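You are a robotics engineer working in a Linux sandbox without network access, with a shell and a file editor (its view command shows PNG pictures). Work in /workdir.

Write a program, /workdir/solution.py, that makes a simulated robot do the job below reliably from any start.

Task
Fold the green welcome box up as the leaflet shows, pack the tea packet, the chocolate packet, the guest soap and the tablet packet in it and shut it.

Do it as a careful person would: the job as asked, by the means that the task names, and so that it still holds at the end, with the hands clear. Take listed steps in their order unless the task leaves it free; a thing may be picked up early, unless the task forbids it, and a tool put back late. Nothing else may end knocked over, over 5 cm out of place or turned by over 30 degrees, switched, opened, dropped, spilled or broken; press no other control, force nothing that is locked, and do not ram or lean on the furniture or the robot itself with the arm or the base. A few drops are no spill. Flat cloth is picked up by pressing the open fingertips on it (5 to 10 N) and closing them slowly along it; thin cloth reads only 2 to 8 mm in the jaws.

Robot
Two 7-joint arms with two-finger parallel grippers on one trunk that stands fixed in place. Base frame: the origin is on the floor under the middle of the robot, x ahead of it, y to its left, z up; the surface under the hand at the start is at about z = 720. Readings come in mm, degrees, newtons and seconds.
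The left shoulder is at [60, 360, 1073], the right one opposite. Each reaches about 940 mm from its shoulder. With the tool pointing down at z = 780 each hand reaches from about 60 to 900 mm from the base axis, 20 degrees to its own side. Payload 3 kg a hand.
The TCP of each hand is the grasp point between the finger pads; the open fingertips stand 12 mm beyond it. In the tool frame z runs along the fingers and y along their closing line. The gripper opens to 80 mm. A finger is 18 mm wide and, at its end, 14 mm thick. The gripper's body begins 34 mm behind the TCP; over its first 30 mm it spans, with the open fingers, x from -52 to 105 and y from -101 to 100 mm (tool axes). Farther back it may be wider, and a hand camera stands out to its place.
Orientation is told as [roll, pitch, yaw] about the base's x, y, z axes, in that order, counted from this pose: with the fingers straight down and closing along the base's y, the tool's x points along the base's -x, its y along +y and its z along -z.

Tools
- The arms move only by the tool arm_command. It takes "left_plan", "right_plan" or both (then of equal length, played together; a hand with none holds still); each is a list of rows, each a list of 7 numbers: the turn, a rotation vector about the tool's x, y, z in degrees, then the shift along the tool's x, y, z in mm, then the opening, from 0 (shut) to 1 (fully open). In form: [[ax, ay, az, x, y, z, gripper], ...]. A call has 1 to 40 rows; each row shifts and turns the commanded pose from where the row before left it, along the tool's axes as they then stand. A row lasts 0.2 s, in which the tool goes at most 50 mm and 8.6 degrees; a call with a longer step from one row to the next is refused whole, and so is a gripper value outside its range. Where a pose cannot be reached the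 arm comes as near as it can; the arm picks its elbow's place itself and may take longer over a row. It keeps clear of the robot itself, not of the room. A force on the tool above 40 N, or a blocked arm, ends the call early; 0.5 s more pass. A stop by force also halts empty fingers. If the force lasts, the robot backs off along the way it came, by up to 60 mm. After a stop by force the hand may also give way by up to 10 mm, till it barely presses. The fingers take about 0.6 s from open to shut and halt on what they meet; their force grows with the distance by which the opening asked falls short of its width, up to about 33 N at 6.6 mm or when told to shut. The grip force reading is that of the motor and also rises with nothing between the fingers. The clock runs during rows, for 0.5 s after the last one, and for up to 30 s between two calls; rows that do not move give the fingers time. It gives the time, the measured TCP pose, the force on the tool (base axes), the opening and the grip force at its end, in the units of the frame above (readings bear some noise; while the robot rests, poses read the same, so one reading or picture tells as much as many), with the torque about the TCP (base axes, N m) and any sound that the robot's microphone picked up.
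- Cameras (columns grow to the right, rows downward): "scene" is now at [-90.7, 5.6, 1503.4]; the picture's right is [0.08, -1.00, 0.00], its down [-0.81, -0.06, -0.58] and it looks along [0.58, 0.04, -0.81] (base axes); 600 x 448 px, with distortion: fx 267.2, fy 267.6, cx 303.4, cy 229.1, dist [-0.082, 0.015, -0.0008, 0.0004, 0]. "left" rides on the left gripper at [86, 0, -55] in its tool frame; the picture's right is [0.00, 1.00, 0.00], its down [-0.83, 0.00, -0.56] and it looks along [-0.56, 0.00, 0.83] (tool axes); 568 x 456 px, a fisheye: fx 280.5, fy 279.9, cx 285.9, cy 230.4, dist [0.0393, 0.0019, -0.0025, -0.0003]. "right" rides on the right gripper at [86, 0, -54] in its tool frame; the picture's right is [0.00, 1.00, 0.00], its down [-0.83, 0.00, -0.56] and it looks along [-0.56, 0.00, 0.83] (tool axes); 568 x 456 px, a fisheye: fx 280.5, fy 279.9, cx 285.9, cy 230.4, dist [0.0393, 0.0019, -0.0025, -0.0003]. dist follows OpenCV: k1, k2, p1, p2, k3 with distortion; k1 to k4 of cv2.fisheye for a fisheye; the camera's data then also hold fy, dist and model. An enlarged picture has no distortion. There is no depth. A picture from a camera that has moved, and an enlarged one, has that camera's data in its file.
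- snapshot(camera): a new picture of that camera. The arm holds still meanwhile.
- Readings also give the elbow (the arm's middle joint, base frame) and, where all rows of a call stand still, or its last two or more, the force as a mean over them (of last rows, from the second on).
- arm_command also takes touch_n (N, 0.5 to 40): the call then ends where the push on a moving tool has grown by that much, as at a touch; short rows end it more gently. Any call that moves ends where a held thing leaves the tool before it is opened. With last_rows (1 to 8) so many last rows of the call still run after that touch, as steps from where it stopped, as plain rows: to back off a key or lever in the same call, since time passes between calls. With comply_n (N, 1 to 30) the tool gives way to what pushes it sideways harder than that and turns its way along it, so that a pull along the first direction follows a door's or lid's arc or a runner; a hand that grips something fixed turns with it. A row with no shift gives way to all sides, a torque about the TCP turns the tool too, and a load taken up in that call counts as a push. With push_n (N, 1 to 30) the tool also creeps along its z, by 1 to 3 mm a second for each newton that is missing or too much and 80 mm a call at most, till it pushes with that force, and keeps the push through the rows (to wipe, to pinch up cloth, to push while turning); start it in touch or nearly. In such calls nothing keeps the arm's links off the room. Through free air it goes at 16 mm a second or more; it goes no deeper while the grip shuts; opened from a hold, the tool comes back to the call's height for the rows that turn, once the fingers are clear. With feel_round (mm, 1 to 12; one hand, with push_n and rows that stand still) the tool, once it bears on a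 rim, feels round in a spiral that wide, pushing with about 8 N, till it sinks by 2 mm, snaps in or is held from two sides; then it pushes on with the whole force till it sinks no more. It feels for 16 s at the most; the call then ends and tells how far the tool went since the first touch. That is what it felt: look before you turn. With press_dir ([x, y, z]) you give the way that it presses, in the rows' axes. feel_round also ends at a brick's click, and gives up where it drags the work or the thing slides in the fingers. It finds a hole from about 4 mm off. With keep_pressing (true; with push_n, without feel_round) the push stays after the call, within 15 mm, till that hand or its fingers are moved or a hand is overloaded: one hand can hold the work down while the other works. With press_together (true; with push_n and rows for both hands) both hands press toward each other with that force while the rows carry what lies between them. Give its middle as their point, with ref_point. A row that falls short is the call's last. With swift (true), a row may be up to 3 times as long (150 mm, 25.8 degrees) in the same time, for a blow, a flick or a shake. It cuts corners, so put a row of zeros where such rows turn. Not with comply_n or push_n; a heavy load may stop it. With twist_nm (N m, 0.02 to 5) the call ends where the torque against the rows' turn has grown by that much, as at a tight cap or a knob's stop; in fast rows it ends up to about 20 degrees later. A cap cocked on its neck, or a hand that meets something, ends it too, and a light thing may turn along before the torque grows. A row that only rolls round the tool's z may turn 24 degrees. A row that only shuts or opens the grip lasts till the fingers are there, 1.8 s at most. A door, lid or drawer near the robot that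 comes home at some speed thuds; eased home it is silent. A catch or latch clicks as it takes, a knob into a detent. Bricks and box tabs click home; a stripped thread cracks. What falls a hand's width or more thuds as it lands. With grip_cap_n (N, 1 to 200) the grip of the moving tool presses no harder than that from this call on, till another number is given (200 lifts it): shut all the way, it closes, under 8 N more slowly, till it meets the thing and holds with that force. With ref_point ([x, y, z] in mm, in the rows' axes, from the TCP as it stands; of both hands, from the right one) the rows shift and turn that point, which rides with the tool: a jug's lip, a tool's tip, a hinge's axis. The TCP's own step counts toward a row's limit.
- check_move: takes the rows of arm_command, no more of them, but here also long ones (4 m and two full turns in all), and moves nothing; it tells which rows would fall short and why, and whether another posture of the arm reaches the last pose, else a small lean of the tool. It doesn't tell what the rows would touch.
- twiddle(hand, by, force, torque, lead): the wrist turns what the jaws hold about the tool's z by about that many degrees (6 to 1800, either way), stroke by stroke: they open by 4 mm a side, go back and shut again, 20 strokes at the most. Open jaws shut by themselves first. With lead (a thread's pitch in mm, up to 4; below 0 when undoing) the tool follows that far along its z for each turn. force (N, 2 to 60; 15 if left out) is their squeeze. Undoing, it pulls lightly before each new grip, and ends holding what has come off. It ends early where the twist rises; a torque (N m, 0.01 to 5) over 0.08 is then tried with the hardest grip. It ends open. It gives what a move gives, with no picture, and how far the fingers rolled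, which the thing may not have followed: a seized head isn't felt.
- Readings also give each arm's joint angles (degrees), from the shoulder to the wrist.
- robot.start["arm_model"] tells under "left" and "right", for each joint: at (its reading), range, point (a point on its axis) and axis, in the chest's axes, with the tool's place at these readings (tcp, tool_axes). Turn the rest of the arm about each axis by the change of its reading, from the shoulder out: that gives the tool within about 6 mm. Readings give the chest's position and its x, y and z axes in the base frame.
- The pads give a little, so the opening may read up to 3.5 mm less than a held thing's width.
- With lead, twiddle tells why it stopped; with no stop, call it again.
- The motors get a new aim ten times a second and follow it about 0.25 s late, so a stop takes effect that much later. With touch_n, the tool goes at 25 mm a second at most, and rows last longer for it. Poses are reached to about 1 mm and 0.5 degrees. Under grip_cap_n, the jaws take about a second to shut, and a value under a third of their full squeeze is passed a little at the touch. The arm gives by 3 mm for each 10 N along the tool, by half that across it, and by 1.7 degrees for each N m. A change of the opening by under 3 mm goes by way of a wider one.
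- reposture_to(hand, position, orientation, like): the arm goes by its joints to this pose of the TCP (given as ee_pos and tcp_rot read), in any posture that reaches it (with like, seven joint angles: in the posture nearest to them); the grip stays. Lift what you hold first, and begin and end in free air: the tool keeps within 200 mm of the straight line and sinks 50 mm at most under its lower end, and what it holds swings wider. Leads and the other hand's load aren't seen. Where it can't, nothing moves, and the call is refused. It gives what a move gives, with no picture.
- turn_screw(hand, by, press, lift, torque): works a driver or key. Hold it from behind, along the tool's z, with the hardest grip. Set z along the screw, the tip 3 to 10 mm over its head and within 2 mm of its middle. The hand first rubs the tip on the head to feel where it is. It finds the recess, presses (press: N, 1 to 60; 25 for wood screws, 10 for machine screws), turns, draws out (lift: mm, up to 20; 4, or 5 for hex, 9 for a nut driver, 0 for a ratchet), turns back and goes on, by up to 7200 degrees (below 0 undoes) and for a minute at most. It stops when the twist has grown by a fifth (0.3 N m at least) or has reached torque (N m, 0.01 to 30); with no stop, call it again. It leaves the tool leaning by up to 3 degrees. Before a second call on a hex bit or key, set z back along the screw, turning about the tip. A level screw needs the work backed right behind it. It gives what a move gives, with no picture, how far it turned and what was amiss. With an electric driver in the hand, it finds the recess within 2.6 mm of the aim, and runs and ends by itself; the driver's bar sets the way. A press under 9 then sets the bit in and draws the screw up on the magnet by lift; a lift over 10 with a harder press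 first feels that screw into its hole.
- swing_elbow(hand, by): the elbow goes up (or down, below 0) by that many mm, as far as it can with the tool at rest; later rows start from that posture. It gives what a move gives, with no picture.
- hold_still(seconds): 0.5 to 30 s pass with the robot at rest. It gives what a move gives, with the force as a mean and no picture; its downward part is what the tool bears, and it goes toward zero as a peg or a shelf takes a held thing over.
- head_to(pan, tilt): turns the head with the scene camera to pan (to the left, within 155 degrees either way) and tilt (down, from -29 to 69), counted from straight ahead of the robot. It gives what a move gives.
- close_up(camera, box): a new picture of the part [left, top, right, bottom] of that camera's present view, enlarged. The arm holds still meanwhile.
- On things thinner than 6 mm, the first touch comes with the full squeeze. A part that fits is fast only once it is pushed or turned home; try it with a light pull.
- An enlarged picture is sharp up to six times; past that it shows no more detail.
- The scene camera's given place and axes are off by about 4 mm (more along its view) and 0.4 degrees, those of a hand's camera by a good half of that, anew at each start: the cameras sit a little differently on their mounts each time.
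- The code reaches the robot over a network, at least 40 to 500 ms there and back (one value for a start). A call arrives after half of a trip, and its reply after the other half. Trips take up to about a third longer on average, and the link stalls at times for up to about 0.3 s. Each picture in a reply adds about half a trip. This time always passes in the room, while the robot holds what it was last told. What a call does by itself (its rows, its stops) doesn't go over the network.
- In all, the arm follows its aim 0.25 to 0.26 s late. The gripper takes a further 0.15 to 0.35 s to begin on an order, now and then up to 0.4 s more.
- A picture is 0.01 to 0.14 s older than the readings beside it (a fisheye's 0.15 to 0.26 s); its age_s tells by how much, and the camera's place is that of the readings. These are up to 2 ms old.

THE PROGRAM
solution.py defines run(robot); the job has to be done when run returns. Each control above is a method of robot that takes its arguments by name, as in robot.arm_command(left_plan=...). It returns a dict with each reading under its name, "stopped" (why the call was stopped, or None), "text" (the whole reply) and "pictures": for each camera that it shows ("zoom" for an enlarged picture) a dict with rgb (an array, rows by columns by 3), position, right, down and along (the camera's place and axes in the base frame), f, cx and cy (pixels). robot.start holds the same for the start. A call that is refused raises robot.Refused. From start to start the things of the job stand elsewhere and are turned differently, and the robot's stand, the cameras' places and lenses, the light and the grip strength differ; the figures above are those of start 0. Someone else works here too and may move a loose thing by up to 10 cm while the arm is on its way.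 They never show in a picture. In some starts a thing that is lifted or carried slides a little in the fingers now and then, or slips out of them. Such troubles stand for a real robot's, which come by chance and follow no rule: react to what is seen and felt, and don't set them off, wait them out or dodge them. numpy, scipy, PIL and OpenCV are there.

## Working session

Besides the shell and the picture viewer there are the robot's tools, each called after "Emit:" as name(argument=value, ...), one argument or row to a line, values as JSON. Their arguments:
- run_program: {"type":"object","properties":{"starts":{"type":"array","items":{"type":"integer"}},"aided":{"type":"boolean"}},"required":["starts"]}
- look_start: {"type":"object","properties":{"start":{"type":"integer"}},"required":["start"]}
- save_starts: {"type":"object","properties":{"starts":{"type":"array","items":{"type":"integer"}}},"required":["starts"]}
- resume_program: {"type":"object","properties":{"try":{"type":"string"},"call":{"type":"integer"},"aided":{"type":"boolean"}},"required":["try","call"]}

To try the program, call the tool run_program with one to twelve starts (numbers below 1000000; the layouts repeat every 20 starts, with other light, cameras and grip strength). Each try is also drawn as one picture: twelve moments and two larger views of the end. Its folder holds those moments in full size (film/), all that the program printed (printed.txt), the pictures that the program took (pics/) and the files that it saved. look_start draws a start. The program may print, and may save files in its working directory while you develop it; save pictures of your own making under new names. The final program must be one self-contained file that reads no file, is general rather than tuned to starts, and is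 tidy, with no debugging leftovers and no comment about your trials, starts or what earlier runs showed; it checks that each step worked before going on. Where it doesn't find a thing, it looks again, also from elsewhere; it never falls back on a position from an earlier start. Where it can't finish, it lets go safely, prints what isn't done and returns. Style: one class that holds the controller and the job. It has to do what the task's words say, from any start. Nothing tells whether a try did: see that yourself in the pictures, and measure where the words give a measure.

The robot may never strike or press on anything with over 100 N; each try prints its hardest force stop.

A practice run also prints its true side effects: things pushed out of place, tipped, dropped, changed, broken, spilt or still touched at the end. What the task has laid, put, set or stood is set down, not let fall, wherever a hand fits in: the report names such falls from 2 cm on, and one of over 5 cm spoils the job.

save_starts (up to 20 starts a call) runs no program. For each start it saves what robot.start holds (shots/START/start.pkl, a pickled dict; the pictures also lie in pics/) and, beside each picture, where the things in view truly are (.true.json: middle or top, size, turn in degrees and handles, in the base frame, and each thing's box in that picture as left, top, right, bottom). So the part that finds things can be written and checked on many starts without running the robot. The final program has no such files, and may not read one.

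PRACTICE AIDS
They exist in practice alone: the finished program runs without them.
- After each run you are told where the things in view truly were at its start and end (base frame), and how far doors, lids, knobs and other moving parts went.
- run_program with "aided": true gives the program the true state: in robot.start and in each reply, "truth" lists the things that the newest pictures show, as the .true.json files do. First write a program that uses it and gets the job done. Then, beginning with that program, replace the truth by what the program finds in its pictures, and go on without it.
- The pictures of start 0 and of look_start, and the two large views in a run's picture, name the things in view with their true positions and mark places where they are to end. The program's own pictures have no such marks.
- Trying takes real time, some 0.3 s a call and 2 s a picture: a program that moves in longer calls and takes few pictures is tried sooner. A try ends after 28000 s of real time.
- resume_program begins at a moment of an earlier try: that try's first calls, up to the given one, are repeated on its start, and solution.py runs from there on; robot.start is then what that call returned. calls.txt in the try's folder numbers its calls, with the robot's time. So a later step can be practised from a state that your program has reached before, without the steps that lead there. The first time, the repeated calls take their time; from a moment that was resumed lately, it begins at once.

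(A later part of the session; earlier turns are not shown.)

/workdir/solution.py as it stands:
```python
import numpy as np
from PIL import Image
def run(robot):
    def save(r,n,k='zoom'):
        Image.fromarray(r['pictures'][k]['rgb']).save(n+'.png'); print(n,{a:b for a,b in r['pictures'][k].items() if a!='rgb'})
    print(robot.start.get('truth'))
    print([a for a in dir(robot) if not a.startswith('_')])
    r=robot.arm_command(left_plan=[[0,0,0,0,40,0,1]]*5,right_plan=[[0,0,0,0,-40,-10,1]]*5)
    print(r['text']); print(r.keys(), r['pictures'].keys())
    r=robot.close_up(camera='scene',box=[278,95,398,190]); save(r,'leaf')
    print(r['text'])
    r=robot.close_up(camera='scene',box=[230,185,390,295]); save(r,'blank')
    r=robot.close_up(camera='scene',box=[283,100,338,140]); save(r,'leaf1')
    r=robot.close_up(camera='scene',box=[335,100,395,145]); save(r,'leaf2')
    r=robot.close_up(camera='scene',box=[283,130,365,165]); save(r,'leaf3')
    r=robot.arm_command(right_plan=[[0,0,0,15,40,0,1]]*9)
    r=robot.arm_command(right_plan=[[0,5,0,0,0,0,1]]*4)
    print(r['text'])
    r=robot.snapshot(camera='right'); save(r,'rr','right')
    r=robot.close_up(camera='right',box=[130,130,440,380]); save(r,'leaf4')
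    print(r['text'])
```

```bash
mkdir -p /workdir/dev; cd /workdir/dev; cat > lib.py <<'E'
import numpy as np, pickle, cv2
from PIL import Image
from scipy.spatial.transform import Rotation as Rot, Slerp
np.set_printoptions(precision=1,suppress=True,linewidth=200)
R0=np.diag([-1.,1,-1])
def rx(a): return Rot.from_euler('x',a,degrees=True).as_matrix()
def ry(a): return Rot.from_euler('y',a,degrees=True).as_matrix()
def rz(a): return Rot.from_euler('z',a,degrees=True).as_matrix()
def rpy(r,p,y): return rz(y)@ry(p)@rx(r)@R0
def A(*a): return np.array(a,float)
L,Rr='left','right'
class Bot:
    def __init__(s,robot):
        s.r=robot; s.last=robot.start; s.cmd={}; s.g={}; s.n=0; s.truth={}
        for h in (L,Rr):
            s.sync(h); s.g[h]=min(1,max(0,s.last[h+'_grip_width']/80))
            if s.g[h]<.02: s.g[h]=0
        s.note(robot.start)
    def note(s,r):
        s.last=r
        for t in r.get('truth',[]) or []: s.truth[t['name'].replace('green welcome box ','')]=dict(t,t=r['t'])
        return r
    def meas(s,h): return np.array(s.last[h+'_ee_pos'],float), rpy(*s.last[h+'_tcp_rot'])
    def sync(s,h): s.cmd[h]=s.meas(h)
    def F(s,h): return np.array(s.last[h+'_force'])
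    def move(s,paths,v=40,w=8,log=None,**kw):
        """paths: hand -> list of (p,R,g); all lists equally long; v mm per row"""
        rows={h:[] for h in paths}; cur={h:s.cmd[h]+(s.g[h],) for h in paths}; poses={h:[] for h in paths}
        for k in range(max(len(p) for p in paths.values())):
            n=1; tg={}
            for h in paths:
                p,R,g=paths[h][min(k,len(paths[h])-1)]
                p0,Ra,g0=cur[h]
                p=p0 if p is None else np.array(p,float); R=Ra if R is None else R; g=g0 if g is None else g
                tg[h]=(p,R,g)
                n=max(n,int(np.ceil(np.linalg.norm(p-p0)/v-1e-6)),int(np.ceil(np.degrees(Rot.from_matrix(Ra.T@R).magnitude())/w-1e-6)))
            for h in paths:
                p0,Ra,g0=cur[h]; p,R,g=tg[h]; rv=Rot.from_matrix(Ra.T@R).as_rotvec()/n
                Rk=Ra
                for i in range(n):
                    rows[h].append([float(x) for x in (*np.degrees(rv),*(Rk.T@(p-p0)/n),g0+(g-g0)*(i+1)/n)])
                    rows[h][-1][6]=min(1.,max(0.,rows[h][-1][6]))
                    Rk=Rk@Rot.from_rotvec(rv).as_matrix(); poses[h].append((p0+(p-p0)*(i+1)/n,Rk))
                cur[h]=tg[h]
        N=len(next(iter(rows.values())))
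        for i in range(0,N,40):
            r=s.note(s.r.arm_command(**{h+'_plan':rows[h][i:i+40] for h in paths},**kw))
            for h in paths:
                j=min(N,i+40)-1; s.cmd[h]=poses[h][j]; s.g[h]=rows[h][j][6]
            if r['stopped'] or 'push_n' in kw or 'comply_n' in kw:
                for h in paths: s.sync(h)
            if r['stopped']: break
        extra=[l for l in r['text'].split('\n') if not l.startswith(('t:','left_','right_','chest','head pan','left joints','right joints'))]
        if log is not None or extra or r['stopped']:
            print('t%.1f'%r['t'],log or '',*[f"{h[0]} {s.meas(h)[0]} err{s.meas(h)[0]-s.cmd[h][0]} {np.degrees(Rot.from_matrix(s.cmd[h][1].T@s.meas(h)[1]).magnitude()):.1f}d F{s.F(h)} g{r[h+'_grip_width']}" for h in paths],r['stopped'] or '',*extra)
        return r
    def go(s,h,p=None,R=None,g=None,**kw): return s.move({h:[(p,R,g)]},**kw)
    def by(s,h,d,**kw): return s.go(h,s.cmd[h][0]+np.array(d,float),**kw)
    def keep(s,r,key,name):
        s.n+=1; p=r['pictures'][key]
        pickle.dump(dict(p,truth=r.get('truth')),open(f'{s.n:02d}_{name}.pkl','wb')); Image.fromarray(p['rgb']).save(f'{s.n:02d}_{name}.png'); return p
    def snap(s,cam,name): return s.keep(s.note(s.r.snapshot(camera=cam)),cam,name)
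    def zoom(s,cam,box,name): return s.keep(s.note(s.r.close_up(camera=cam,box=[int(b) for b in box])),'zoom',name)
    def angles(s,*names):
        print('   t%.1f'%s.last['t'],{k:t['now'] for k,t in s.truth.items() if 'now' in t and t['t']==s.last['t'] and (abs(t['now'])>0.5 or k in names)}, {k:(t['centre'],t['yaw'],t['tilt']) for k,t in s.truth.items() if k=='green welcome box' and t['t']==s.last['t']})
def project(c,P):
    P=np.atleast_2d(P)-c['position']; x=P@c['right']; y=P@c['down']; z=P@c['along']
    m=c.get('model')
    if m=='fisheye':
        r=np.hypot(x,y); th=np.arctan2(r,z); k=c['dist']; d=th*(1+k[0]*th**2+k[1]*th**4+k[2]*th**6+k[3]*th**8)/np.maximum(r,1e-9); x,y=x*d,y*d
    else:
        x,y=x/z,y/z
        if m=='radial':
            k1,k2,p1,p2,k3=c['dist']; r2=x*x+y*y; d=1+k1*r2+k2*r2**2+k3*r2**3
            x,y=x*d+2*p1*x*y+p2*(r2+2*x*x),y*d+p1*(r2+2*y*y)+2*p2*x*y
    return np.c_[c['f']*x+c['cx'],c.get('fy',c['f'])*y+c['cy']]
def lookat(campos,target,up=(0,0,1)):
    """tool pose whose camera stands at campos and looks at target"""
    al=np.array(target,float)-campos; al/=np.linalg.norm(al)
    dn=np.array(up,float); dn=dn-al*(dn@al); dn/=np.linalg.norm(dn); rt=np.cross(dn,al)
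    C=np.array([[0,1,0],[-.8269,0,-.5625],[-.5625,0,.8269]]).T
    R=np.c_[rt,dn,al]@C.T; R=Rot.from_matrix(R).as_matrix()
    return np.array(campos,float)-R@A(86,0,-55),R
E
cat > mk.sh <<'E'
#!/bin/bash
cd /workdir/dev; cat lib.py "$@" > ../solution.py; python3 -m py_compile ../solution.py
E
chmod +x mk.sh
cat > sheet.py <<'E'
import sys,glob,os
from PIL import Image,ImageDraw
d=sys.argv[1]
if not os.path.isdir(d): d=sorted(glob.glob('/workdir/runs/*'))[-1] if d=='-' else glob.glob(f'/workdir/runs/{int(d):03d}_*')[0]
cols=int(sys.argv[2]) if len(sys.argv)>2 else 3
fs=sorted(glob.glob(d+'/[0-9]*_*.png'),key=lambda f:int(os.path.basename(f).split('_')[0]))
if len(sys.argv)>3:
    a=sys.argv[3]
    if '-' in a: lo,hi=map(int,a.split('-')); fs=[f for f in fs if lo<=int(os.path.basename(f).split('_')[0])<=hi]
    else: fs=[f for f in fs if any(k in os.path.basename(f) for k in a.split(','))]
w=min(600,int(sys.argv[4]) if len(sys.argv)>4 else 1600//cols); h=w*3//4
W=Image.new('RGB',(cols*w,h*((len(fs)+cols-1)//cols)))
for i,f in enumerate(fs):
    im=Image.open(f); im.thumbnail((w,h),Image.LANCZOS); ImageDraw.Draw(im).text((3,3),os.path.basename(f)[:-4],fill=(255,0,0),font_size=15); W.paste(im,(i%cols*w,i//cols*h))
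W.save('/workdir/all.png'); print(d,len(fs))
E
cat > e1.py <<'E'
def run(robot):
    b=Bot(robot)
    b.go(L,A(450,450,1050),g=0,log='a')
    for i,(x,y) in enumerate([(330,-80),(330,130),(530,25)]):
        p,R=lookat(A(x,y,1050),A(x,y,720),up=(1,0,0))
        b.go(Rr,p,R,log='look'); b.go(Rr)
        b.zoom(Rr,[150,110,420,330],'top')
    b.angles()
    # fingers of the left hand
    b.go(Rr,A(450,-250,1000),rpy(0,0,0),log='b')
    b.go(L,A(480,100,900),rpy(0,0,90),g=0,log='c')
    p,R=lookat(A(480,-130,880),A(480,100,900),up=(0,0,1))
    b.go(Rr,p,R,log='side'); b.go(Rr)
    b.zoom(Rr,[216,170,356,290],'fingershut'); print(b.meas(L))
    b.go(L,g=.5);b.go(L);b.go(L)
    b.zoom(Rr,[216,170,356,290],'fingerhalf'); print(b.meas(L))
    b.snap(Rr,'wide')
    b.go(L,R=rpy(0,0,0),g=0,log='d');b.go(L)
    b.zoom(Rr,[216,170,356,290],'fingerside'); print(b.meas(L))
    b.snap(Rr,'wide')
    b.go(L,A(400,320,745),log='e')
    r=b.by(L,[0,0,-25],v=2,touch_n=3,log='touch'); print(r['text'])
    b.go(L,log='still'); b.by(L,[0,0,-1],log='-1'); b.by(L,[0,0,-1],log='-1'); b.by(L,[0,0,-1],log='-1'); b.go(L,log='still'); b.go(L,log='still');  b.by(L,[0,0,10],log='+10')
    b.go(L,A(365,25,760),log='f');b.go(L,A(365,25,742),log='f')
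    r=b.by(L,[0,0,-25],v=2,touch_n=3,log='touch')
    b.go(L,log='still'); b.by(L,[0,0,-1],log='-1'); b.by(L,[0,0,-1],log='-1')
    r=b.move({L:[(None,None,None)]*3},push_n=8,keep_pressing=True,log='push');print(r['text'])
    b.go(L,log='still'); b.by(L,[0,0,10],log='+10')
E
./mk.sh e1.py
```

```text
(no output)
```

Emit:
run_program(
  starts=[0],
  aided=true,
)

```text
start 0: the program crashed; ended at 5 s after 4 calls; force stops 0; side effects: none; picture: runs/003_start0/film.png
truly, at the start (base frame, mm): green welcome box middle [365.0, 25.0, 721.0], turned -89.0 degrees; tea packet middle [620.0, 201.0, 731.0], turned 140.0 degrees; green welcome box inside top [369.0, 25.0, 723.0], turned -89.0 degrees; chocolate packet middle [545.0, 311.0, 728.0], turned -176.0 degrees; guest soap middle [633.0, -224.0, 729.0], turned -53.0 degrees; tablet packet middle [533.0, -238.0, 729.0], turned 161.0 degrees; green welcome box right lid wing middle [539.0, -80.0, 721.0], turned to 0.0 degrees (shut 90.0, open 0.0); green welcome box right back ear middle [453.0, -93.0, 721.0], turned to 0.0 degrees (shut 90.0, open 0.0); welcome box leaflet middle [800.0, -64.0, 853.0], turned -91.0 degrees; green welcome box right inner wall middle [370.0, -169.0, 721.0], turned to 0.0 degrees (shut 90.0, open 0.0); green welcome box left back ear middle [447.0, 147.0, 721.0], turned to 0.0 degrees (shut 90.0, open 0.0); green welcome box right wall top middle [369.0, -136.0, 721.0], turned to 0.0 degrees (shut 90.0, open 0.0); green welcome box left lid wing middle [533.0, 138.0, 721.0], turned to 0.0 degrees (shut 90.0, open 0.0); green welcome box left inner wall middle [360.0, 218.0, 721.0], turned to 0.0 degrees (shut 90.0, open 0.0); green welcome box left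 wall top middle [361.0, 185.0, 721.0], turned to 0.0 degrees (shut 90.0, open 0.0); green welcome box right outer wall middle [368.0, -103.0, 721.0], turned to -0.0 degrees (shut 90.0, open 0.0)
truly, at the end (base frame, mm): green welcome box middle [365.0, 25.0, 721.0], turned -89.0 degrees; tea packet middle [620.0, 201.0, 731.0], turned 140.0 degrees; green welcome box inside top [369.0, 25.0, 723.0], turned -89.0 degrees; chocolate packet middle [545.0, 311.0, 728.0], turned -176.0 degrees; guest soap middle [633.0, -224.0, 729.0], turned -53.0 degrees; tablet packet middle [533.0, -238.0, 729.0], turned 161.0 degrees; green welcome box right outer wall middle [368.0, -103.0, 721.0], turned to -0.0 degrees (shut 90.0, open 0.0); green welcome box right wall top middle [369.0, -136.0, 721.0], turned to 0.0 degrees (shut 90.0, open 0.0); green welcome box right back ear middle [453.0, -93.0, 721.0], turned to 0.0 degrees (shut 90.0, open 0.0); green welcome box right front ear middle [284.0, -97.0, 721.0], turned to -0.0 degrees (shut 90.0, open 0.0); green welcome box right inner wall middle [370.0, -169.0, 721.0], turned to 0.0 degrees (shut 90.0, open 0.0); green welcome box back wall middle [451.0, 27.0, 721.0], turned to -0.0 degrees (shut 90.0, open 0.0); green welcome box front wall middle [279.0, 22.0, 721.0], turned to 0.0 degrees (shut 90.0, open 0.0); green welcome box right lid wing middle [539.0, -80.0, 721.0], turned to 0.0 degrees (shut 90.0, open 0.0); green welcome box lid middle [536.0, 29.0, 721.0], turned to -0.0 degrees (shut 90.0, open 0.0); green welcome box left outer wall middle [362.0, 152.0, 721.0], turned to -0.0 degrees (shut 90.0, open 0.0)
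truly, parts that move: green welcome box right lid wing turns from 90 (shut) to 0 (open) degrees: 0 at the start, 0 to 0 on the way, 0 at the end; green welcome box right back ear turns from 90 (shut) to 0 (open) degrees: 0 at the start, 0 to 0 on the way, 0 at the end; green welcome box right inner wall turns from 90 (shut) to 0 (open) degrees: 0 at the start, 0 to 0 on the way, 0 at the end; green welcome box left back ear turns from 90 (shut) to 0 (open) degrees: 0 at the start, 0 to 0 on the way, 0 at the end; green welcome box right wall top turns from 90 (shut) to 0 (open) degrees: 0 at the start, 0 to 0 on the way, 0 at the end; green welcome box left lid wing turns from 90 (shut) to 0 (open) degrees: 0 at the start, 0 to 0 on the way, 0 at the end; green welcome box left inner wall turns from 90 (shut) to 0 (open) degrees: 0 at the start, 0 to 0 on the way, 0 at the end; green welcome box left wall top turns from 90 (shut) to 0 (open) degrees: 0 at the start, 0 to 0 on the way, 0 at the end
t1.8 a l [ 450.   450.3 1049.7] err[ 0.   0.3 -0.3] 0.3d F[0.  0.5 0.2] g0.0 
t3.8 look r [369.7 -79.5 957.2] err[-0.5  0.5  1. ] 0.4d F[ 0.5 -1.1  0. ] g79.8 
Traceback (most recent call last):
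  File "solution.py", line 90, in run
    b.zoom(Rr,[150,110,420,330],'top')
    ~~~~~~^^^^^^^^^^^^^^^^^^^^^^^^^^^^
  File "solution.py", line 63, in zoom
    def zoom(s,cam,box,name): return s.keep(s.note(s.r.close_up(camera=cam,box=[int(b) for b in box])),'zoom',name)
                                            ~~~~~~^^^^^^^^^^^^^^^^^^^^^^^^^^^^^^^^^^^^^^^^^^^^^^^^^^^^
  File "solution.py", line 21, in note
    for t in r.get('truth',[]) or []: s.truth[t['name'].replace('green welcome box ','')]=dict(t,t=r['t'])
                                                                                                   ~^^^^^
KeyError: 't'
```

```bash
cd /workdir; python3 dev/sheet.py - 3; cat $(ls -d runs/* | tail -1)/printed.txt | grep -v '^right_\|^chest\|^head'
```

```text
t1.8 a l [ 450.   450.3 1049.7] err[ 0.   0.3 -0.3] 0.3d F[0.  0.5 0.2] g0.0 
t3.8 look r [369.7 -79.5 957.2] err[-0.5  0.5  1. ] 0.4d F[ 0.5 -1.1  0. ] g79.8 
Traceback (most recent call last):
  File "solution.py", line 90, in run
    b.zoom(Rr,[150,110,420,330],'top')
    ~~~~~~^^^^^^^^^^^^^^^^^^^^^^^^^^^^
  File "solution.py", line 63, in zoom
    def zoom(s,cam,box,name): return s.keep(s.note(s.r.close_up(camera=cam,box=[int(b) for b in box])),'zoom',name)
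                                            ~~~~~~^^^^^^^^^^^^^^^^^^^^^^^^^^^^^^^^^^^^^^^^^^^^^^^^^^^^
  File "solution.py", line 21, in note
    for t in r.get('truth',[]) or []: s.truth[t['name'].replace('green welcome box ','')]=dict(t,t=r['t'])
                                                                                                   ~^^^^^
KeyError: 't'
Traceback (most recent call last):
    fh = fp.fileno()
         ^^^^^^^^^
AttributeError: '_idat' object has no attribute 'fileno'

During handling of the above exception, another exception occurred:

Traceback (most recent call last):
  File "/workdir/dev/sheet.py", line 15, in <module>
    W.save('/workdir/all.png'); print(d,len(fs))
    ~~~~~~^^^^^^^^^^^^^^^^^^^^
ValueError: cannot write empty image
```

View /workdir/all.png

```bash
cd /workdir/dev; python3 - <<'E'
s=open('lib.py').read()
s=s.replace("""        s.last=r
        for t in r.get('truth',[]) or []: s.truth[t['name'].replace('green welcome box ','')]=dict(t,t=r['t'])""","""        if 'left_ee_pos' in r: s.last=r
        s.k+=1
        for t in r.get('truth',[]) or []: s.truth[t['name'].replace('green welcome box ','')]=dict(t,t=s.k)""").replace("s.n=0;","s.n=0; s.k=0;").replace("t['t']==s.last['t']","t['t']==s.k")
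open('lib.py','w').write(s)
E
./mk.sh e1.py
```

```text
(no output)
```

Emit:
run_program(
  starts=[0],
  aided=true,
)

```text
start 0: the program ran to its end; ended at 52 s after 42 calls; force stops 0; side effects: none; picture: runs/004_start0/film.png
truly, at the start (base frame, mm): green welcome box middle [365.0, 25.0, 721.0], turned -89.0 degrees; tea packet middle [620.0, 201.0, 731.0], turned 140.0 degrees; green welcome box inside top [369.0, 25.0, 723.0], turned -89.0 degrees; chocolate packet middle [545.0, 311.0, 728.0], turned -176.0 degrees; guest soap middle [633.0, -224.0, 729.0], turned -53.0 degrees; tablet packet middle [533.0, -238.0, 729.0], turned 161.0 degrees; green welcome box right lid wing middle [539.0, -80.0, 721.0], turned to 0.0 degrees (shut 90.0, open 0.0); green welcome box right back ear middle [453.0, -93.0, 721.0], turned to 0.0 degrees (shut 90.0, open 0.0); welcome box leaflet middle [800.0, -64.0, 853.0], turned -91.0 degrees; green welcome box right inner wall middle [370.0, -169.0, 721.0], turned to 0.0 degrees (shut 90.0, open 0.0); green welcome box left back ear middle [447.0, 147.0, 721.0], turned to 0.0 degrees (shut 90.0, open 0.0); green welcome box right wall top middle [369.0, -136.0, 721.0], turned to 0.0 degrees (shut 90.0, open 0.0); green welcome box left lid wing middle [533.0, 138.0, 721.0], turned to 0.0 degrees (shut 90.0, open 0.0); green welcome box left inner wall middle [360.0, 218.0, 721.0], turned to 0.0 degrees (shut 90.0, open 0.0); green welcome box left wall top middle [361.0, 185.0, 721.0], turned to 0.0 degrees (shut 90.0, open 0.0); green welcome box right outer wall middle [368.0, -103.0, 721.0], turned to -0.0 degrees (shut 90.0, open 0.0)
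truly, at the end (base frame, mm): green welcome box middle [365.0, 25.0, 721.0], turned -89.0 degrees; tea packet middle [620.0, 201.0, 731.0], turned 140.0 degrees; green welcome box inside top [369.0, 25.0, 723.0], turned -89.0 degrees; chocolate packet middle [545.0, 311.0, 728.0], turned -176.0 degrees; guest soap middle [633.0, -224.0, 729.0], turned -53.0 degrees; tablet packet middle [533.0, -238.0, 729.0], turned 161.0 degrees; green welcome box front wall middle [279.0, 22.0, 722.0], turned to 0.0 degrees (shut 90.0, open 0.0); green welcome box back wall middle [451.0, 27.0, 722.0], turned to 0.0 degrees (shut 90.0, open 0.0); green welcome box left outer wall middle [362.0, 153.0, 722.0], turned to 0.0 degrees (shut 90.0, open 0.0); green welcome box right outer wall middle [368.0, -103.0, 722.0], turned to 0.0 degrees (shut 90.0, open 0.0); green welcome box left front ear middle [277.0, 142.0, 722.0], turned to 0.0 degrees (shut 90.0, open 0.0); green welcome box left back ear middle [447.0, 147.0, 722.0], turned to 0.0 degrees (shut 90.0, open 0.0); green welcome box right front ear middle [284.0, -97.0, 722.0], turned to 0.0 degrees (shut 90.0, open 0.0); green welcome box right back ear middle [453.0, -93.0, 722.0], turned to 0.0 degrees (shut 90.0, open 0.0); green welcome box left wall top middle [361.0, 185.0, 722.0], turned to -0.0 degrees (shut 90.0, open 0.0); green welcome box right wall top middle [369.0, -136.0, 722.0], turned to -0.0 degrees (shut 90.0, open 0.0)
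truly, parts that move: green welcome box right lid wing turns from 90 (shut) to 0 (open) degrees: 0 at the start, 0 to 0 on the way, 0 at the end; green welcome box right back ear turns from 90 (shut) to 0 (open) degrees: 0 at the start, 0 to 0 on the way, 0 at the end; green welcome box right inner wall turns from 90 (shut) to 0 (open) degrees: 0 at the start, 0 to 0 on the way, 0 at the end; green welcome box left back ear turns from 90 (shut) to 0 (open) degrees: 0 at the start, 0 to 0 on the way, 0 at the end; green welcome box right wall top turns from 90 (shut) to 0 (open) degrees: 0 at the start, 0 to 0 on the way, -0 at the end; green welcome box left lid wing turns from 90 (shut) to 0 (open) degrees: 0 at the start, 0 to 0 on the way, 0 at the end; green welcome box left inner wall turns from 90 (shut) to 0 (open) degrees: 0 at the start, 0 to 0 on the way, 0 at the end; green welcome box left wall top turns from 90 (shut) to 0 (open) degrees: 0 at the start, 0 to 0 on the way, -0 at the end
 lies on the row's line, as far along as the tool got
t36.7 still l [400.3 320.1 732.3] err[ 0.1 -0.1  0. ] 0.1d F[-0.6  0.2  0.5] g0.0 
t37.6 -1 l [400.3 320.2 732.3] err[0.1 0.  1. ] 0.1d F[-1.9  0.8  3.9] g0.0 
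t38.4 -1 l [400.3 320.2 732.3] err[0.1 0.  2. ] 0.0d F[-0.4  0.7  6.4] g0.0 
t39.2 -1 l [400.3 320.2 732.3] err[0.1 0.  3. ] 0.0d F[-2.5 -0.1  9.5] g0.0 
t40.0 still l [400.3 320.2 732.3] err[0.1 0.  3. ] 0.0d F[-1.7  0.3  8.7] g0.0 
t40.9 still l [400.3 320.2 732.3] err[0.1 0.  3. ] 0.0d F[-2.  -0.1  9.9] g0.0 
t41.7 +10 l [400.2 320.3 739.3] err[0.  0.1 0. ] 0.1d F[-0.2  0.2 -0.1] g0.0 
t43.9 f l [363.5  24.3 758.2] err[-1.5 -0.7 -1.8] 0.2d F[ 0.6 -0.6  1.3] g0.0 
t44.8 f l [363.2  25.  740.2] err[-1.8  0.  -1.8] 0.1d F[-0.2  0.2 -0.2] g0.0 
t46.5 touch l [364.8  24.6 735.2] err[0. 0. 0.] 0.0d F[ 0.2 -0.9  0.2] g0.0 stopped in row 5 (left hand): the force on the tool changed by as much as was asked; the commanded pose now lies on the row's line, as far along as the tool got stopped in row 5 (left hand): the force on the tool changed by as much as was asked; the commanded pose now lies on the row's line, as far along as the tool got
t47.3 still l [364.8  24.6 735.2] err[0. 0. 0.] 0.1d F[ 0.8 -0.1 -1.3] g0.0 
t48.1 -1 l [364.8  24.6 735.2] err[0. 0. 1.] 0.1d F[-0.6 -0.5  2.9] g0.0 
t49.0 -1 l [364.8  24.6 735.1] err[0.  0.  1.9] 0.2d F[-0.9 -1.5  4.2] g0.0 
t50.2 push l [364.8  24.6 735.1] err[0. 0. 0.] 0.0d F[-1.5 -0.8  7.1] g0.0 
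t: 50.2
left_ee_pos: [364.8, 24.6, 735.1]
left_tcp_rot: [-0.2, -0.1, -0.1]
left_force: [-1.5, -0.8, 7.1]
left_mean force: [-1.25, -0.8, 7.26]
left_still pressing with: 8
left_wrist_torque: [-0.01, 0.06, 0.03]
left_grip_width: 0.0
left_finger_force: 25.4
left_joint angles: [61.2, 29.8, -8.6, 141.2, 25.6, 10.0, 28.4]
left_elbow: [182.2, 167.6, 1307.7]
right_ee_pos: [478.9, -40.5, 927.8]
right_tcp_rot: [0.3, -60.8, 89.7]
right_force: [0.0, -0.8, -0.5]
right_mean force: [-0.03, 0.0, -0.05]
right_wrist_torque: [0.0, 0.0, 0.0]
right_grip_width: 79.8
right_finger_force: 0.0
right_joint angles: [46.9, 9.8, -22.1, 139.0, 95.8, 55.6, -142.3]
right_elbow: [174.0, -286.4, 1374.3]
left joints allow a turn about the tool's z of: [310.0, -120.0]
chest position: [-0.0, 0.0, 1073.0]
chest axes: [[1.0, 0.0, 0.0001], [0.0, 1.0, 0.0], [-0.0001, 0.0, 1.0]]
head pan, tilt: [4.3, 54.4]
t51.1 still l [364.8  24.6 735.1] err[0. 0. 0.] 0.0d F[-1.2 -0.9  7.6] g0.0 
t51.9 +10 l [364.7  25.6 740.9] err[-0.1  1.  -4.2] 0.2d F[-0.7 -0.4 -0.2] g0.0
```

```bash
cd /workdir; python3 dev/sheet.py - 3; cat $(ls -d runs/* | tail -1)/printed.txt | grep -v '^right_\|^chest\|^head'
```

```text
/workdir/runs/004_start0 8
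t1.8 a l [ 450.   450.3 1049.7] err[ 0.   0.3 -0.3] 0.3d F[0.  0.5 0.2] g0.0 
t3.8 look r [369.7 -79.5 957.2] err[-0.5  0.5  1. ] 0.4d F[ 0.5 -1.1  0. ] g79.8 
t6.9 look r [368.7 129.7 955.9] err[-1.5 -0.3 -0.3] 0.2d F[0.7 0.  0. ] g79.8 
t9.9 look r [569.2  24.6 955.9] err[-1.  -0.4 -0.3] 0.1d F[-1.1 -0.5  1. ] g79.8 
   t10.8 {} {'green welcome box': ([365.0, 25.0, 721.0], -89.0, 0)}
t14.2 b r [ 452.6 -249.1 1000.4] err[2.6 0.9 0.4] 0.2d F[ 0.7  0.2 -0.8] g79.8 
t17.8 c l [478.5  99.6 900.5] err[-1.5 -0.4  0.5] 0.2d F[ 0.4  1.  -0.3] g0.0 
t22.0 side r [479.  -40.6 927.8] err[-1.  -0.6 -0.4] 0.2d F[ 0.4  0.1 -0.3] g79.8 
(array([478.1,  99.3, 900.4]), array([[-0., -1.,  0.],
       [-1.,  0., -0.],
       [ 0., -0., -1.]]))
(array([478.1,  99.3, 900.4]), array([[ 0., -1.,  0.],
       [-1., -0., -0.],
       [ 0., -0., -1.]]))
t29.8 d l [479.8 100.  900.2] err[-0.2  0.   0.2] 0.3d F[ 0.1 -0.1 -0.9] g0.0 
(array([479.7, 100. , 900. ]), array([[-1.,  0.,  0.],
       [ 0.,  1.,  0.],
       [-0.,  0., -1.]]))
t33.6 e l [398.9 318.5 744.6] err[-1.1 -1.5 -0.4] 0.2d F[-0.3  0.3  0. ] g0.0 
t35.9 touch l [400.2 320.2 732.3] err[0. 0. 0.] 0.0d F[-1.   0.4  1.3] g0.0 stopped in row 9 (left hand): the force on the tool changed by as much as was asked; the commanded pose now lies on the row's line, as far along as the tool got stopped in row 9 (left hand): the force on the tool changed by as much as was asked; the commanded pose now lies on the row's line, as far along as the tool got
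t: 35.9
left_ee_pos: [400.2, 320.2, 732.3]
left_tcp_rot: [0.0, 0.0, 0.0]
left_force: [-1.0, 0.4, 1.3]
left_wrist_torque: [0.03, 0.01, -0.02]
left_grip_width: 0.0
left_finger_force: 26.0
left_joint angles: [8.0, 24.1, 4.4, 159.8, 24.1, -4.3, -12.1]
left_elbow: [261.5, 324.7, 1328.6]
left joints allow a turn about the tool's z of: [270.0, -170.0]
stopped in row 9 (left hand): the force on the tool changed by as much as was asked; the commanded pose now lies on the row's line, as far along as the tool got
t36.7 still l [400.3 320.1 732.3] err[ 0.1 -0.1  0. ] 0.1d F[-0.6  0.2  0.5] g0.0 
t37.6 -1 l [400.3 320.2 732.3] err[0.1 0.  1. ] 0.1d F[-1.9  0.8  3.9] g0.0 
t38.4 -1 l [400.3 320.2 732.3] err[0.1 0.  2. ] 0.0d F[-0.4  0.7  6.4] g0.0 
t39.2 -1 l [400.3 320.2 732.3] err[0.1 0.  3. ] 0.0d F[-2.5 -0.1  9.5] g0.0 
t40.0 still l [400.3 320.2 732.3] err[0.1 0.  3. ] 0.0d F[-1.7  0.3  8.7] g0.0 
t40.9 still l [400.3 320.2 732.3] err[0.1 0.  3. ] 0.0d F[-2.  -0.1  9.9] g0.0 
t41.7 +10 l [400.2 320.3 739.3] err[0.  0.1 0. ] 0.1d F[-0.2  0.2 -0.1] g0.0 
t43.9 f l [363.5  24.3 758.2] err[-1.5 -0.7 -1.8] 0.2d F[ 0.6 -0.6  1.3] g0.0 
t44.8 f l [363.2  25.  740.2] err[-1.8  0.  -1.8] 0.1d F[-0.2  0.2 -0.2] g0.0 
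t46.5 touch l [364.8  24.6 735.2] err[0. 0. 0.] 0.0d F[ 0.2 -0.9  0.2] g0.0 stopped in row 5 (left hand): the force on the tool changed by as much as was asked; the commanded pose now lies on the row's line, as far along as the tool got stopped in row 5 (left hand): the force on the tool changed by as much as was asked; the commanded pose now lies on the row's line, as far along as the tool got
t47.3 still l [364.8  24.6 735.2] err[0. 0. 0.] 0.1d F[ 0.8 -0.1 -1.3] g0.0 
t48.1 -1 l [364.8  24.6 735.2] err[0. 0. 1.] 0.1d F[-0.6 -0.5  2.9] g0.0 
t49.0 -1 l [364.8  24.6 735.1] err[0.  0.  1.9] 0.2d F[-0.9 -1.5  4.2] g0.0 
t50.2 push l [364.8  24.6 735.1] err[0. 0. 0.] 0.0d F[-1.5 -0.8  7.1] g0.0 
t: 50.2
left_ee_pos: [364.8, 24.6, 735.1]
left_tcp_rot: [-0.2, -0.1, -0.1]
left_force: [-1.5, -0.8, 7.1]
left_mean force: [-1.25, -0.8, 7.26]
left_still pressing with: 8
left_wrist_torque: [-0.01, 0.06, 0.03]
left_grip_width: 0.0
left_finger_force: 25.4
left_joint angles: [61.2, 29.8, -8.6, 141.2, 25.6, 10.0, 28.4]
left_elbow: [182.2, 167.6, 1307.7]
left joints allow a turn about the tool's z of: [310.0, -120.0]
t51.1 still l [364.8  24.6 735.1] err[0. 0. 0.] 0.0d F[-1.2 -0.9  7.6] g0.0 
t51.9 +10 l [364.7  25.6 740.9] err[-0.1  1.  -4.2] 0.2d F[-0.7 -0.4 -0.2] g0.0 
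```

View /workdir/all.png

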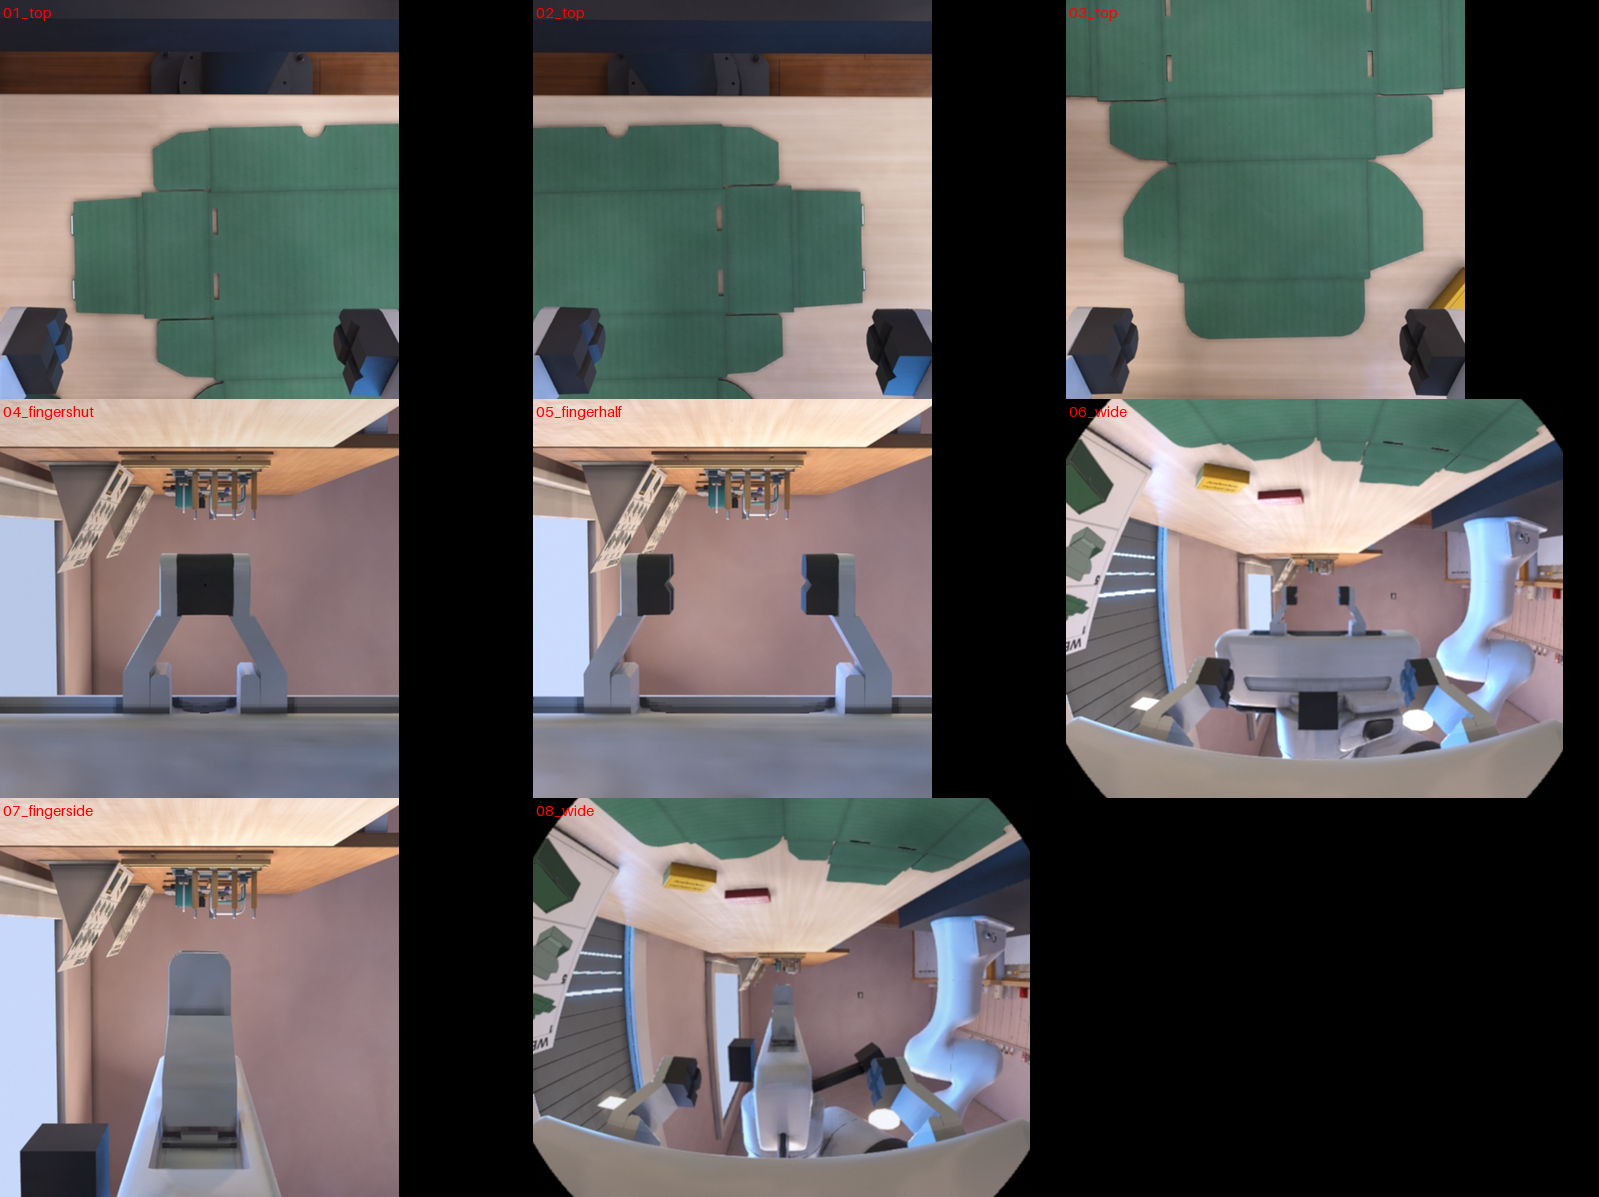

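```bash
cd /workdir/dev; cat > rect.py <<'E'
from lib import *
import glob
S=3
us=np.arange(-130,290,1/S); vs=np.arange(-240,240,1/S)
V,U=np.meshgrid(vs,us)
a=np.radians(1.45)
X=365.0+U*np.cos(a)-V*np.sin(a); Y=24.7+U*np.sin(a)+V*np.cos(a)
P=np.c_[X.ravel(),Y.ravel(),np.full(X.size,723)]
out=np.zeros(X.shape+(3,),np.uint8)
for f,m in zip(sorted(glob.glob('../runs/004_start0/0[123]_top.pkl')),[(V<0)&(U<70),(V>=0)&(U<70),U>=70]):
    c=pickle.load(open(f,'rb')); q=project(c,P).astype(np.float32).reshape(X.shape+(2,))
    im=cv2.remap(c['rgb'],q[...,0],q[...,1],cv2.INTER_CUBIC); out[m]=im[m]
    print(c['f'],c['cx'],c['cy'],c['rgb'].shape)
out=np.clip(out.astype(float)*1.3,0,255).astype(np.uint8)
np.save('rect.npy',out)
for u in range(-120,290,20):
    y=int((u+130)*S); cv2.line(out,(0,y),(15,y),(255,0,0),1); cv2.putText(out,str(u),(16,y+4),0,.4,(255,0,0))
for v in range(-220,240,20):
    x=int((v+240)*S); cv2.line(out,(x,0),(x,15),(255,0,0),1); cv2.putText(out,str(v),(x-12,26),0,.4,(255,0,0))
Image.fromarray(out).save('../all.png')
im=np.load('rect.npy').astype(float); g=(im[...,1]-im[...,0])>15
def edges(l,ax): return [round(float(ax[i])+.17,1) for i in np.nonzero(l[1:]!=l[:-1])[0]]
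for u in [-112,-108,-100,-95,-80,-62,-58,-55,-52,-45,-30,0,30,45,52,55,58,62,80,95,100,108,112,118,122,130,140,150,160,170,190,205,212,218,224,230,250,262,268,272,274]: print('u',u,edges(g[int((u+130)*S)],vs))
for v in [0,30,80,93,110,120,140,155,170,215]: print('v',v,edges(g[:,int((v+240)*S)],us),edges(g[:,int((-v+240)*S)],us))
E
python3 rect.py
```

```text
516.6 286.0 307.8 (568, 568, 3)
516.6 286.0 307.8 (568, 568, 3)
516.6 286.0 307.8 (568, 568, 3)
u -112 [-122.2, -11.5, 11.5, 122.5]
u -108 [-129.5, -8.5, 8.5, 129.8]
u -100 [-143.8, 143.8]
u -95 [-146.2, 146.5]
u -80 [-146.2, 146.5]
u -62 [-142.8, 143.2]
u -58 [-156.8, 157.2]
u -55 [-169.5, -169.2, -167.8, -167.5, -167.2, 161.8, 163.5, 164.5]
u -52 [-218.5, 218.5]
u -45 [-218.8, 219.2]
u -30 [-220.5, -94.8, -89.8, 89.5, 94.8, 220.8]
u 0 [-219.2, 219.2]
u 30 [-220.2, -94.8, -89.8, 89.5, 94.5, 220.5]
u 45 [-218.8, 218.8]
u 52 [-157.2, 157.2]
u 55 [-237.2, -138.2, -119.2, -106.5, -106.2, -105.5, -105.2, -96.2, 95.8, 108.8, 126.8]
u 58 [-235.8, -144.8, 144.2]
u 62 [-234.8, -146.5, 146.2]
u 80 [-144.5, 145.5]
u 95 [-144.2, 145.2]
u 100 [-137.5, 139.5]
u 108 [-123.2, 125.2]
u 112 [-94.5, 101.8]
u 118 [-89.2, 88.5]
u 122 [-100.8, 100.5]
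u 130 [-110.8, 111.5]
u 140 [-119.8, 120.2]
u 150 [-126.8, 127.2]
u 160 [-132.8, 132.8]
u 170 [-134.5, 134.8]
u 190 [-134.5, 134.8]
u 205 [-115.2, 117.2]
u 212 [-95.8, 97.5]
u 218 [-86.2, 86.2]
u 224 [-80.8, 80.8]
u 230 [-80.8, 80.8]
u 250 [-80.8, 80.8]
u 262 [-78.2, 78.5]
u 268 [-73.5, 74.2]
u 272 [-67.2, 68.2]
u 274 [2.2, 2.5, 3.8, 4.5, 7.8, 8.5, 9.5, 9.8, 10.8, 11.5, 13.5, 37.2, 37.5, 60.5]
v 0 [-106.2, 273.8] [-106.2, 273.8]
v 30 [-116.2, 274.2] [-115.8, 273.8]
v 80 [-116.2, 257.2] [-115.8, 256.5]
v 93 [-116.2, -43.8, -20.2, 14.5, 38.2, 115.2, 118.8, 213.5] [-115.8, -43.8, -20.2, 14.8, 38.2, 114.2, 118.5, 212.8]
v 110 [-113.2, -61.2, -60.2, 55.2, 55.8, 111.5, 128.8, 207.5] [-112.8, -61.2, -59.8, 54.5, 55.8, 110.8, 129.2, 206.8]
v 120 [-112.5, -60.8, -60.2, 55.2, 56.2, 110.5, 139.8, 204.2] [-112.5, -61.2, -59.8, 55.2, 55.5, 109.8, 140.2, 203.2]
v 140 [-102.2, -61.2, -59.8, 54.8, 56.2, 99.8] [-102.2, -61.2, -59.8, 54.8, 55.8, 98.5]
v 155 [-59.2, 54.2] [-59.2, 53.8]
v 170 [-54.8, 49.8] [-54.8, 49.2]
v 215 [-52.2, 47.5] [-52.5, 46.8]
```

View /workdir/all.png

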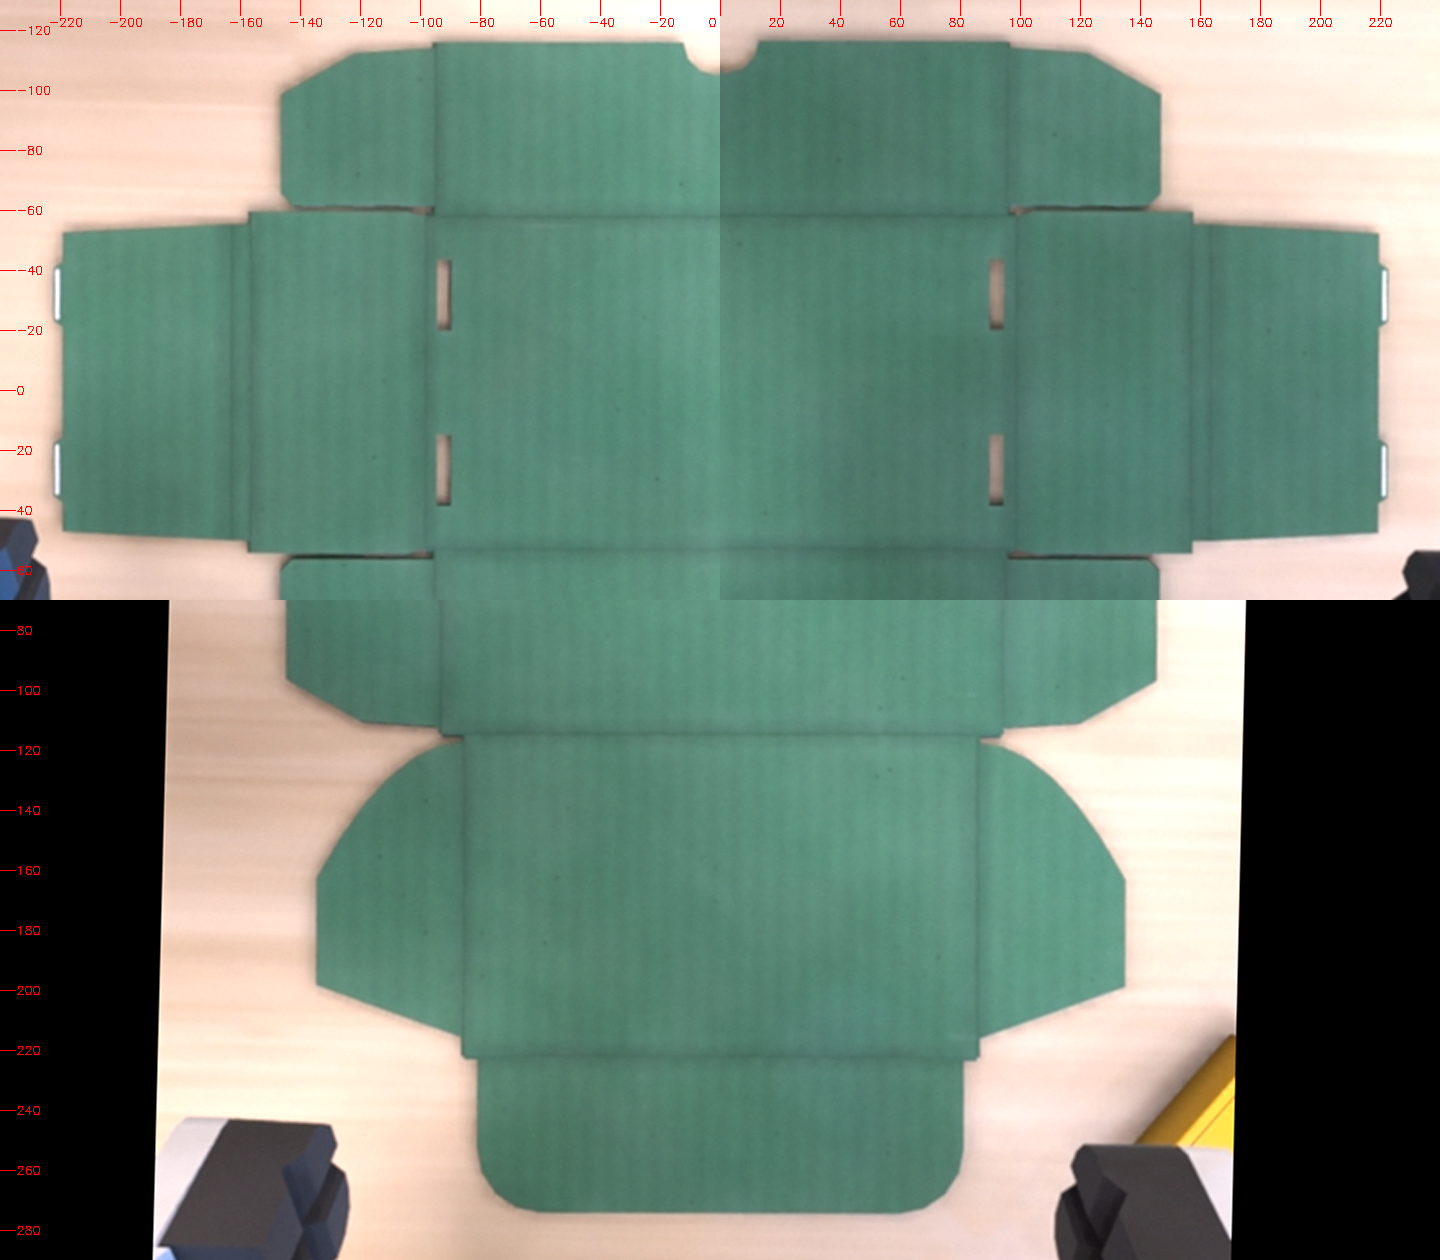

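```bash
cd /workdir/dev; python3 - <<'E'
s=open('lib.py').read()
s=s.replace("R0=np.diag","_log=open('log.txt','w') if __name__!='lib' else None\n_print=print\ndef print(*a):\n    _print(*a,file=_log,flush=True)\nR0=np.diag",1)
s=s.replace("r['stopped'] or '',*extra)","(r['stopped'] or '')[:60],*[e[:200] for e in extra if e!=r['stopped']])")
s+='''
class Box:
    def __init__(s,x,y,yaw): s.o=A(x,y,720); s.R=rz(yaw); s.yaw=yaw
    def P(s,u,v,z): return s.o+s.R@A(u,v,z)
    def T(s,yaw=0,roll=0,pitch=0): return s.R@ry(pitch)@rx(roll)@rz(yaw)@R0
    def pose(s,tip,R,off=(0,0,12)): return s.P(*tip)-R@np.array(off,float),R
def zoomat(b,P,half,name,cam='scene'):
    c=b.r.start['pictures']['scene'] if cam=='scene' else None
    q=project(c,P)[0]; return b.zoom(cam,[q[0]-half,q[1]-half*.75,q[0]+half,q[1]+half*.75],name)
'''
open('lib.py','w').write(s)
E
cat > last.sh <<'E'
#!/bin/bash
d=$(ls -d /workdir/runs/* | tail -1); cat $d/log.txt | cut -c1-330
E
chmod +x last.sh
cat > e2.py <<'E'
def run(robot):
    b=Bot(robot); B=Box(365,24.7,1.45)
    Z=lambda n:(zoomat(b,B.P(0,0,20),75,n),b.angles())
    TL=B.T(yaw=-90,roll=-35)
    p,R=B.pose((25,60,60),TL); b.go(L,p,R,g=0,log='hold')
    b.go(L,*B.pose((25,60,12),TL)); b.by(L,[0,0,-15],v=2,touch_n=3,log='touch'); b.by(L,[0,0,-3],log='press')
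    T=B.T(0)
    b.go(Rr,*B.pose((-130,-55,60),T),g=0,log='over')
    b.go(Rr,*B.pose((-130,-55,8),T)); b.by(Rr,[0,0,-15],v=2,touch_n=2,log='table')
    b.go(Rr,*B.pose((-130,-55,0.5),T))
    b.go(Rr,*B.pose((-115,-55,0.5),T),v=1,touch_n=3,log='edge')
    b.angles()
    u0=(B.R.T@(b.cmd[Rr][0]-B.o))[0]; print('edge at',u0+9)
    b.go(Rr,*B.pose((u0+.6,-55,0.5),T),log='in')
    for a in (5,10,15,20,30,40):
        r=58
        b.go(Rr,*B.pose((u0+.6+r*(1-np.cos(np.radians(a)))+1.5*np.sin(np.radians(a)),-55,0.5+r*np.sin(np.radians(a))*.9),T),v=2,log=f'lift{a}'); b.angles()
    Z('40')
    b.by(Rr,[-25,0,0],log='off'); b.angles(); Z('off')
    for a in (60,90,110,130):
        arc=[B.pose((-55.5-42*np.cos(t)-3*np.sin(t),-55,3+42*np.sin(t)-3*np.cos(t)),T,(-9,0,12))+(None,) for t in np.radians(np.arange(10,a+1,10))]
        b.move({Rr:arc+[(None,None,None)]*4},v=8,log=f'to{a}'); b.angles(); print(b.last['right_mean force']); Z(f'{a}')
        b.move({Rr:arc[::-1]},v=8); b.angles(); b.note(robot.hold_still(seconds=5)); b.angles();Z(f'back')
    b.note(robot.hold_still(seconds=30)); b.angles()
E
./mk.sh e2.py
```

```text
(no output)
```

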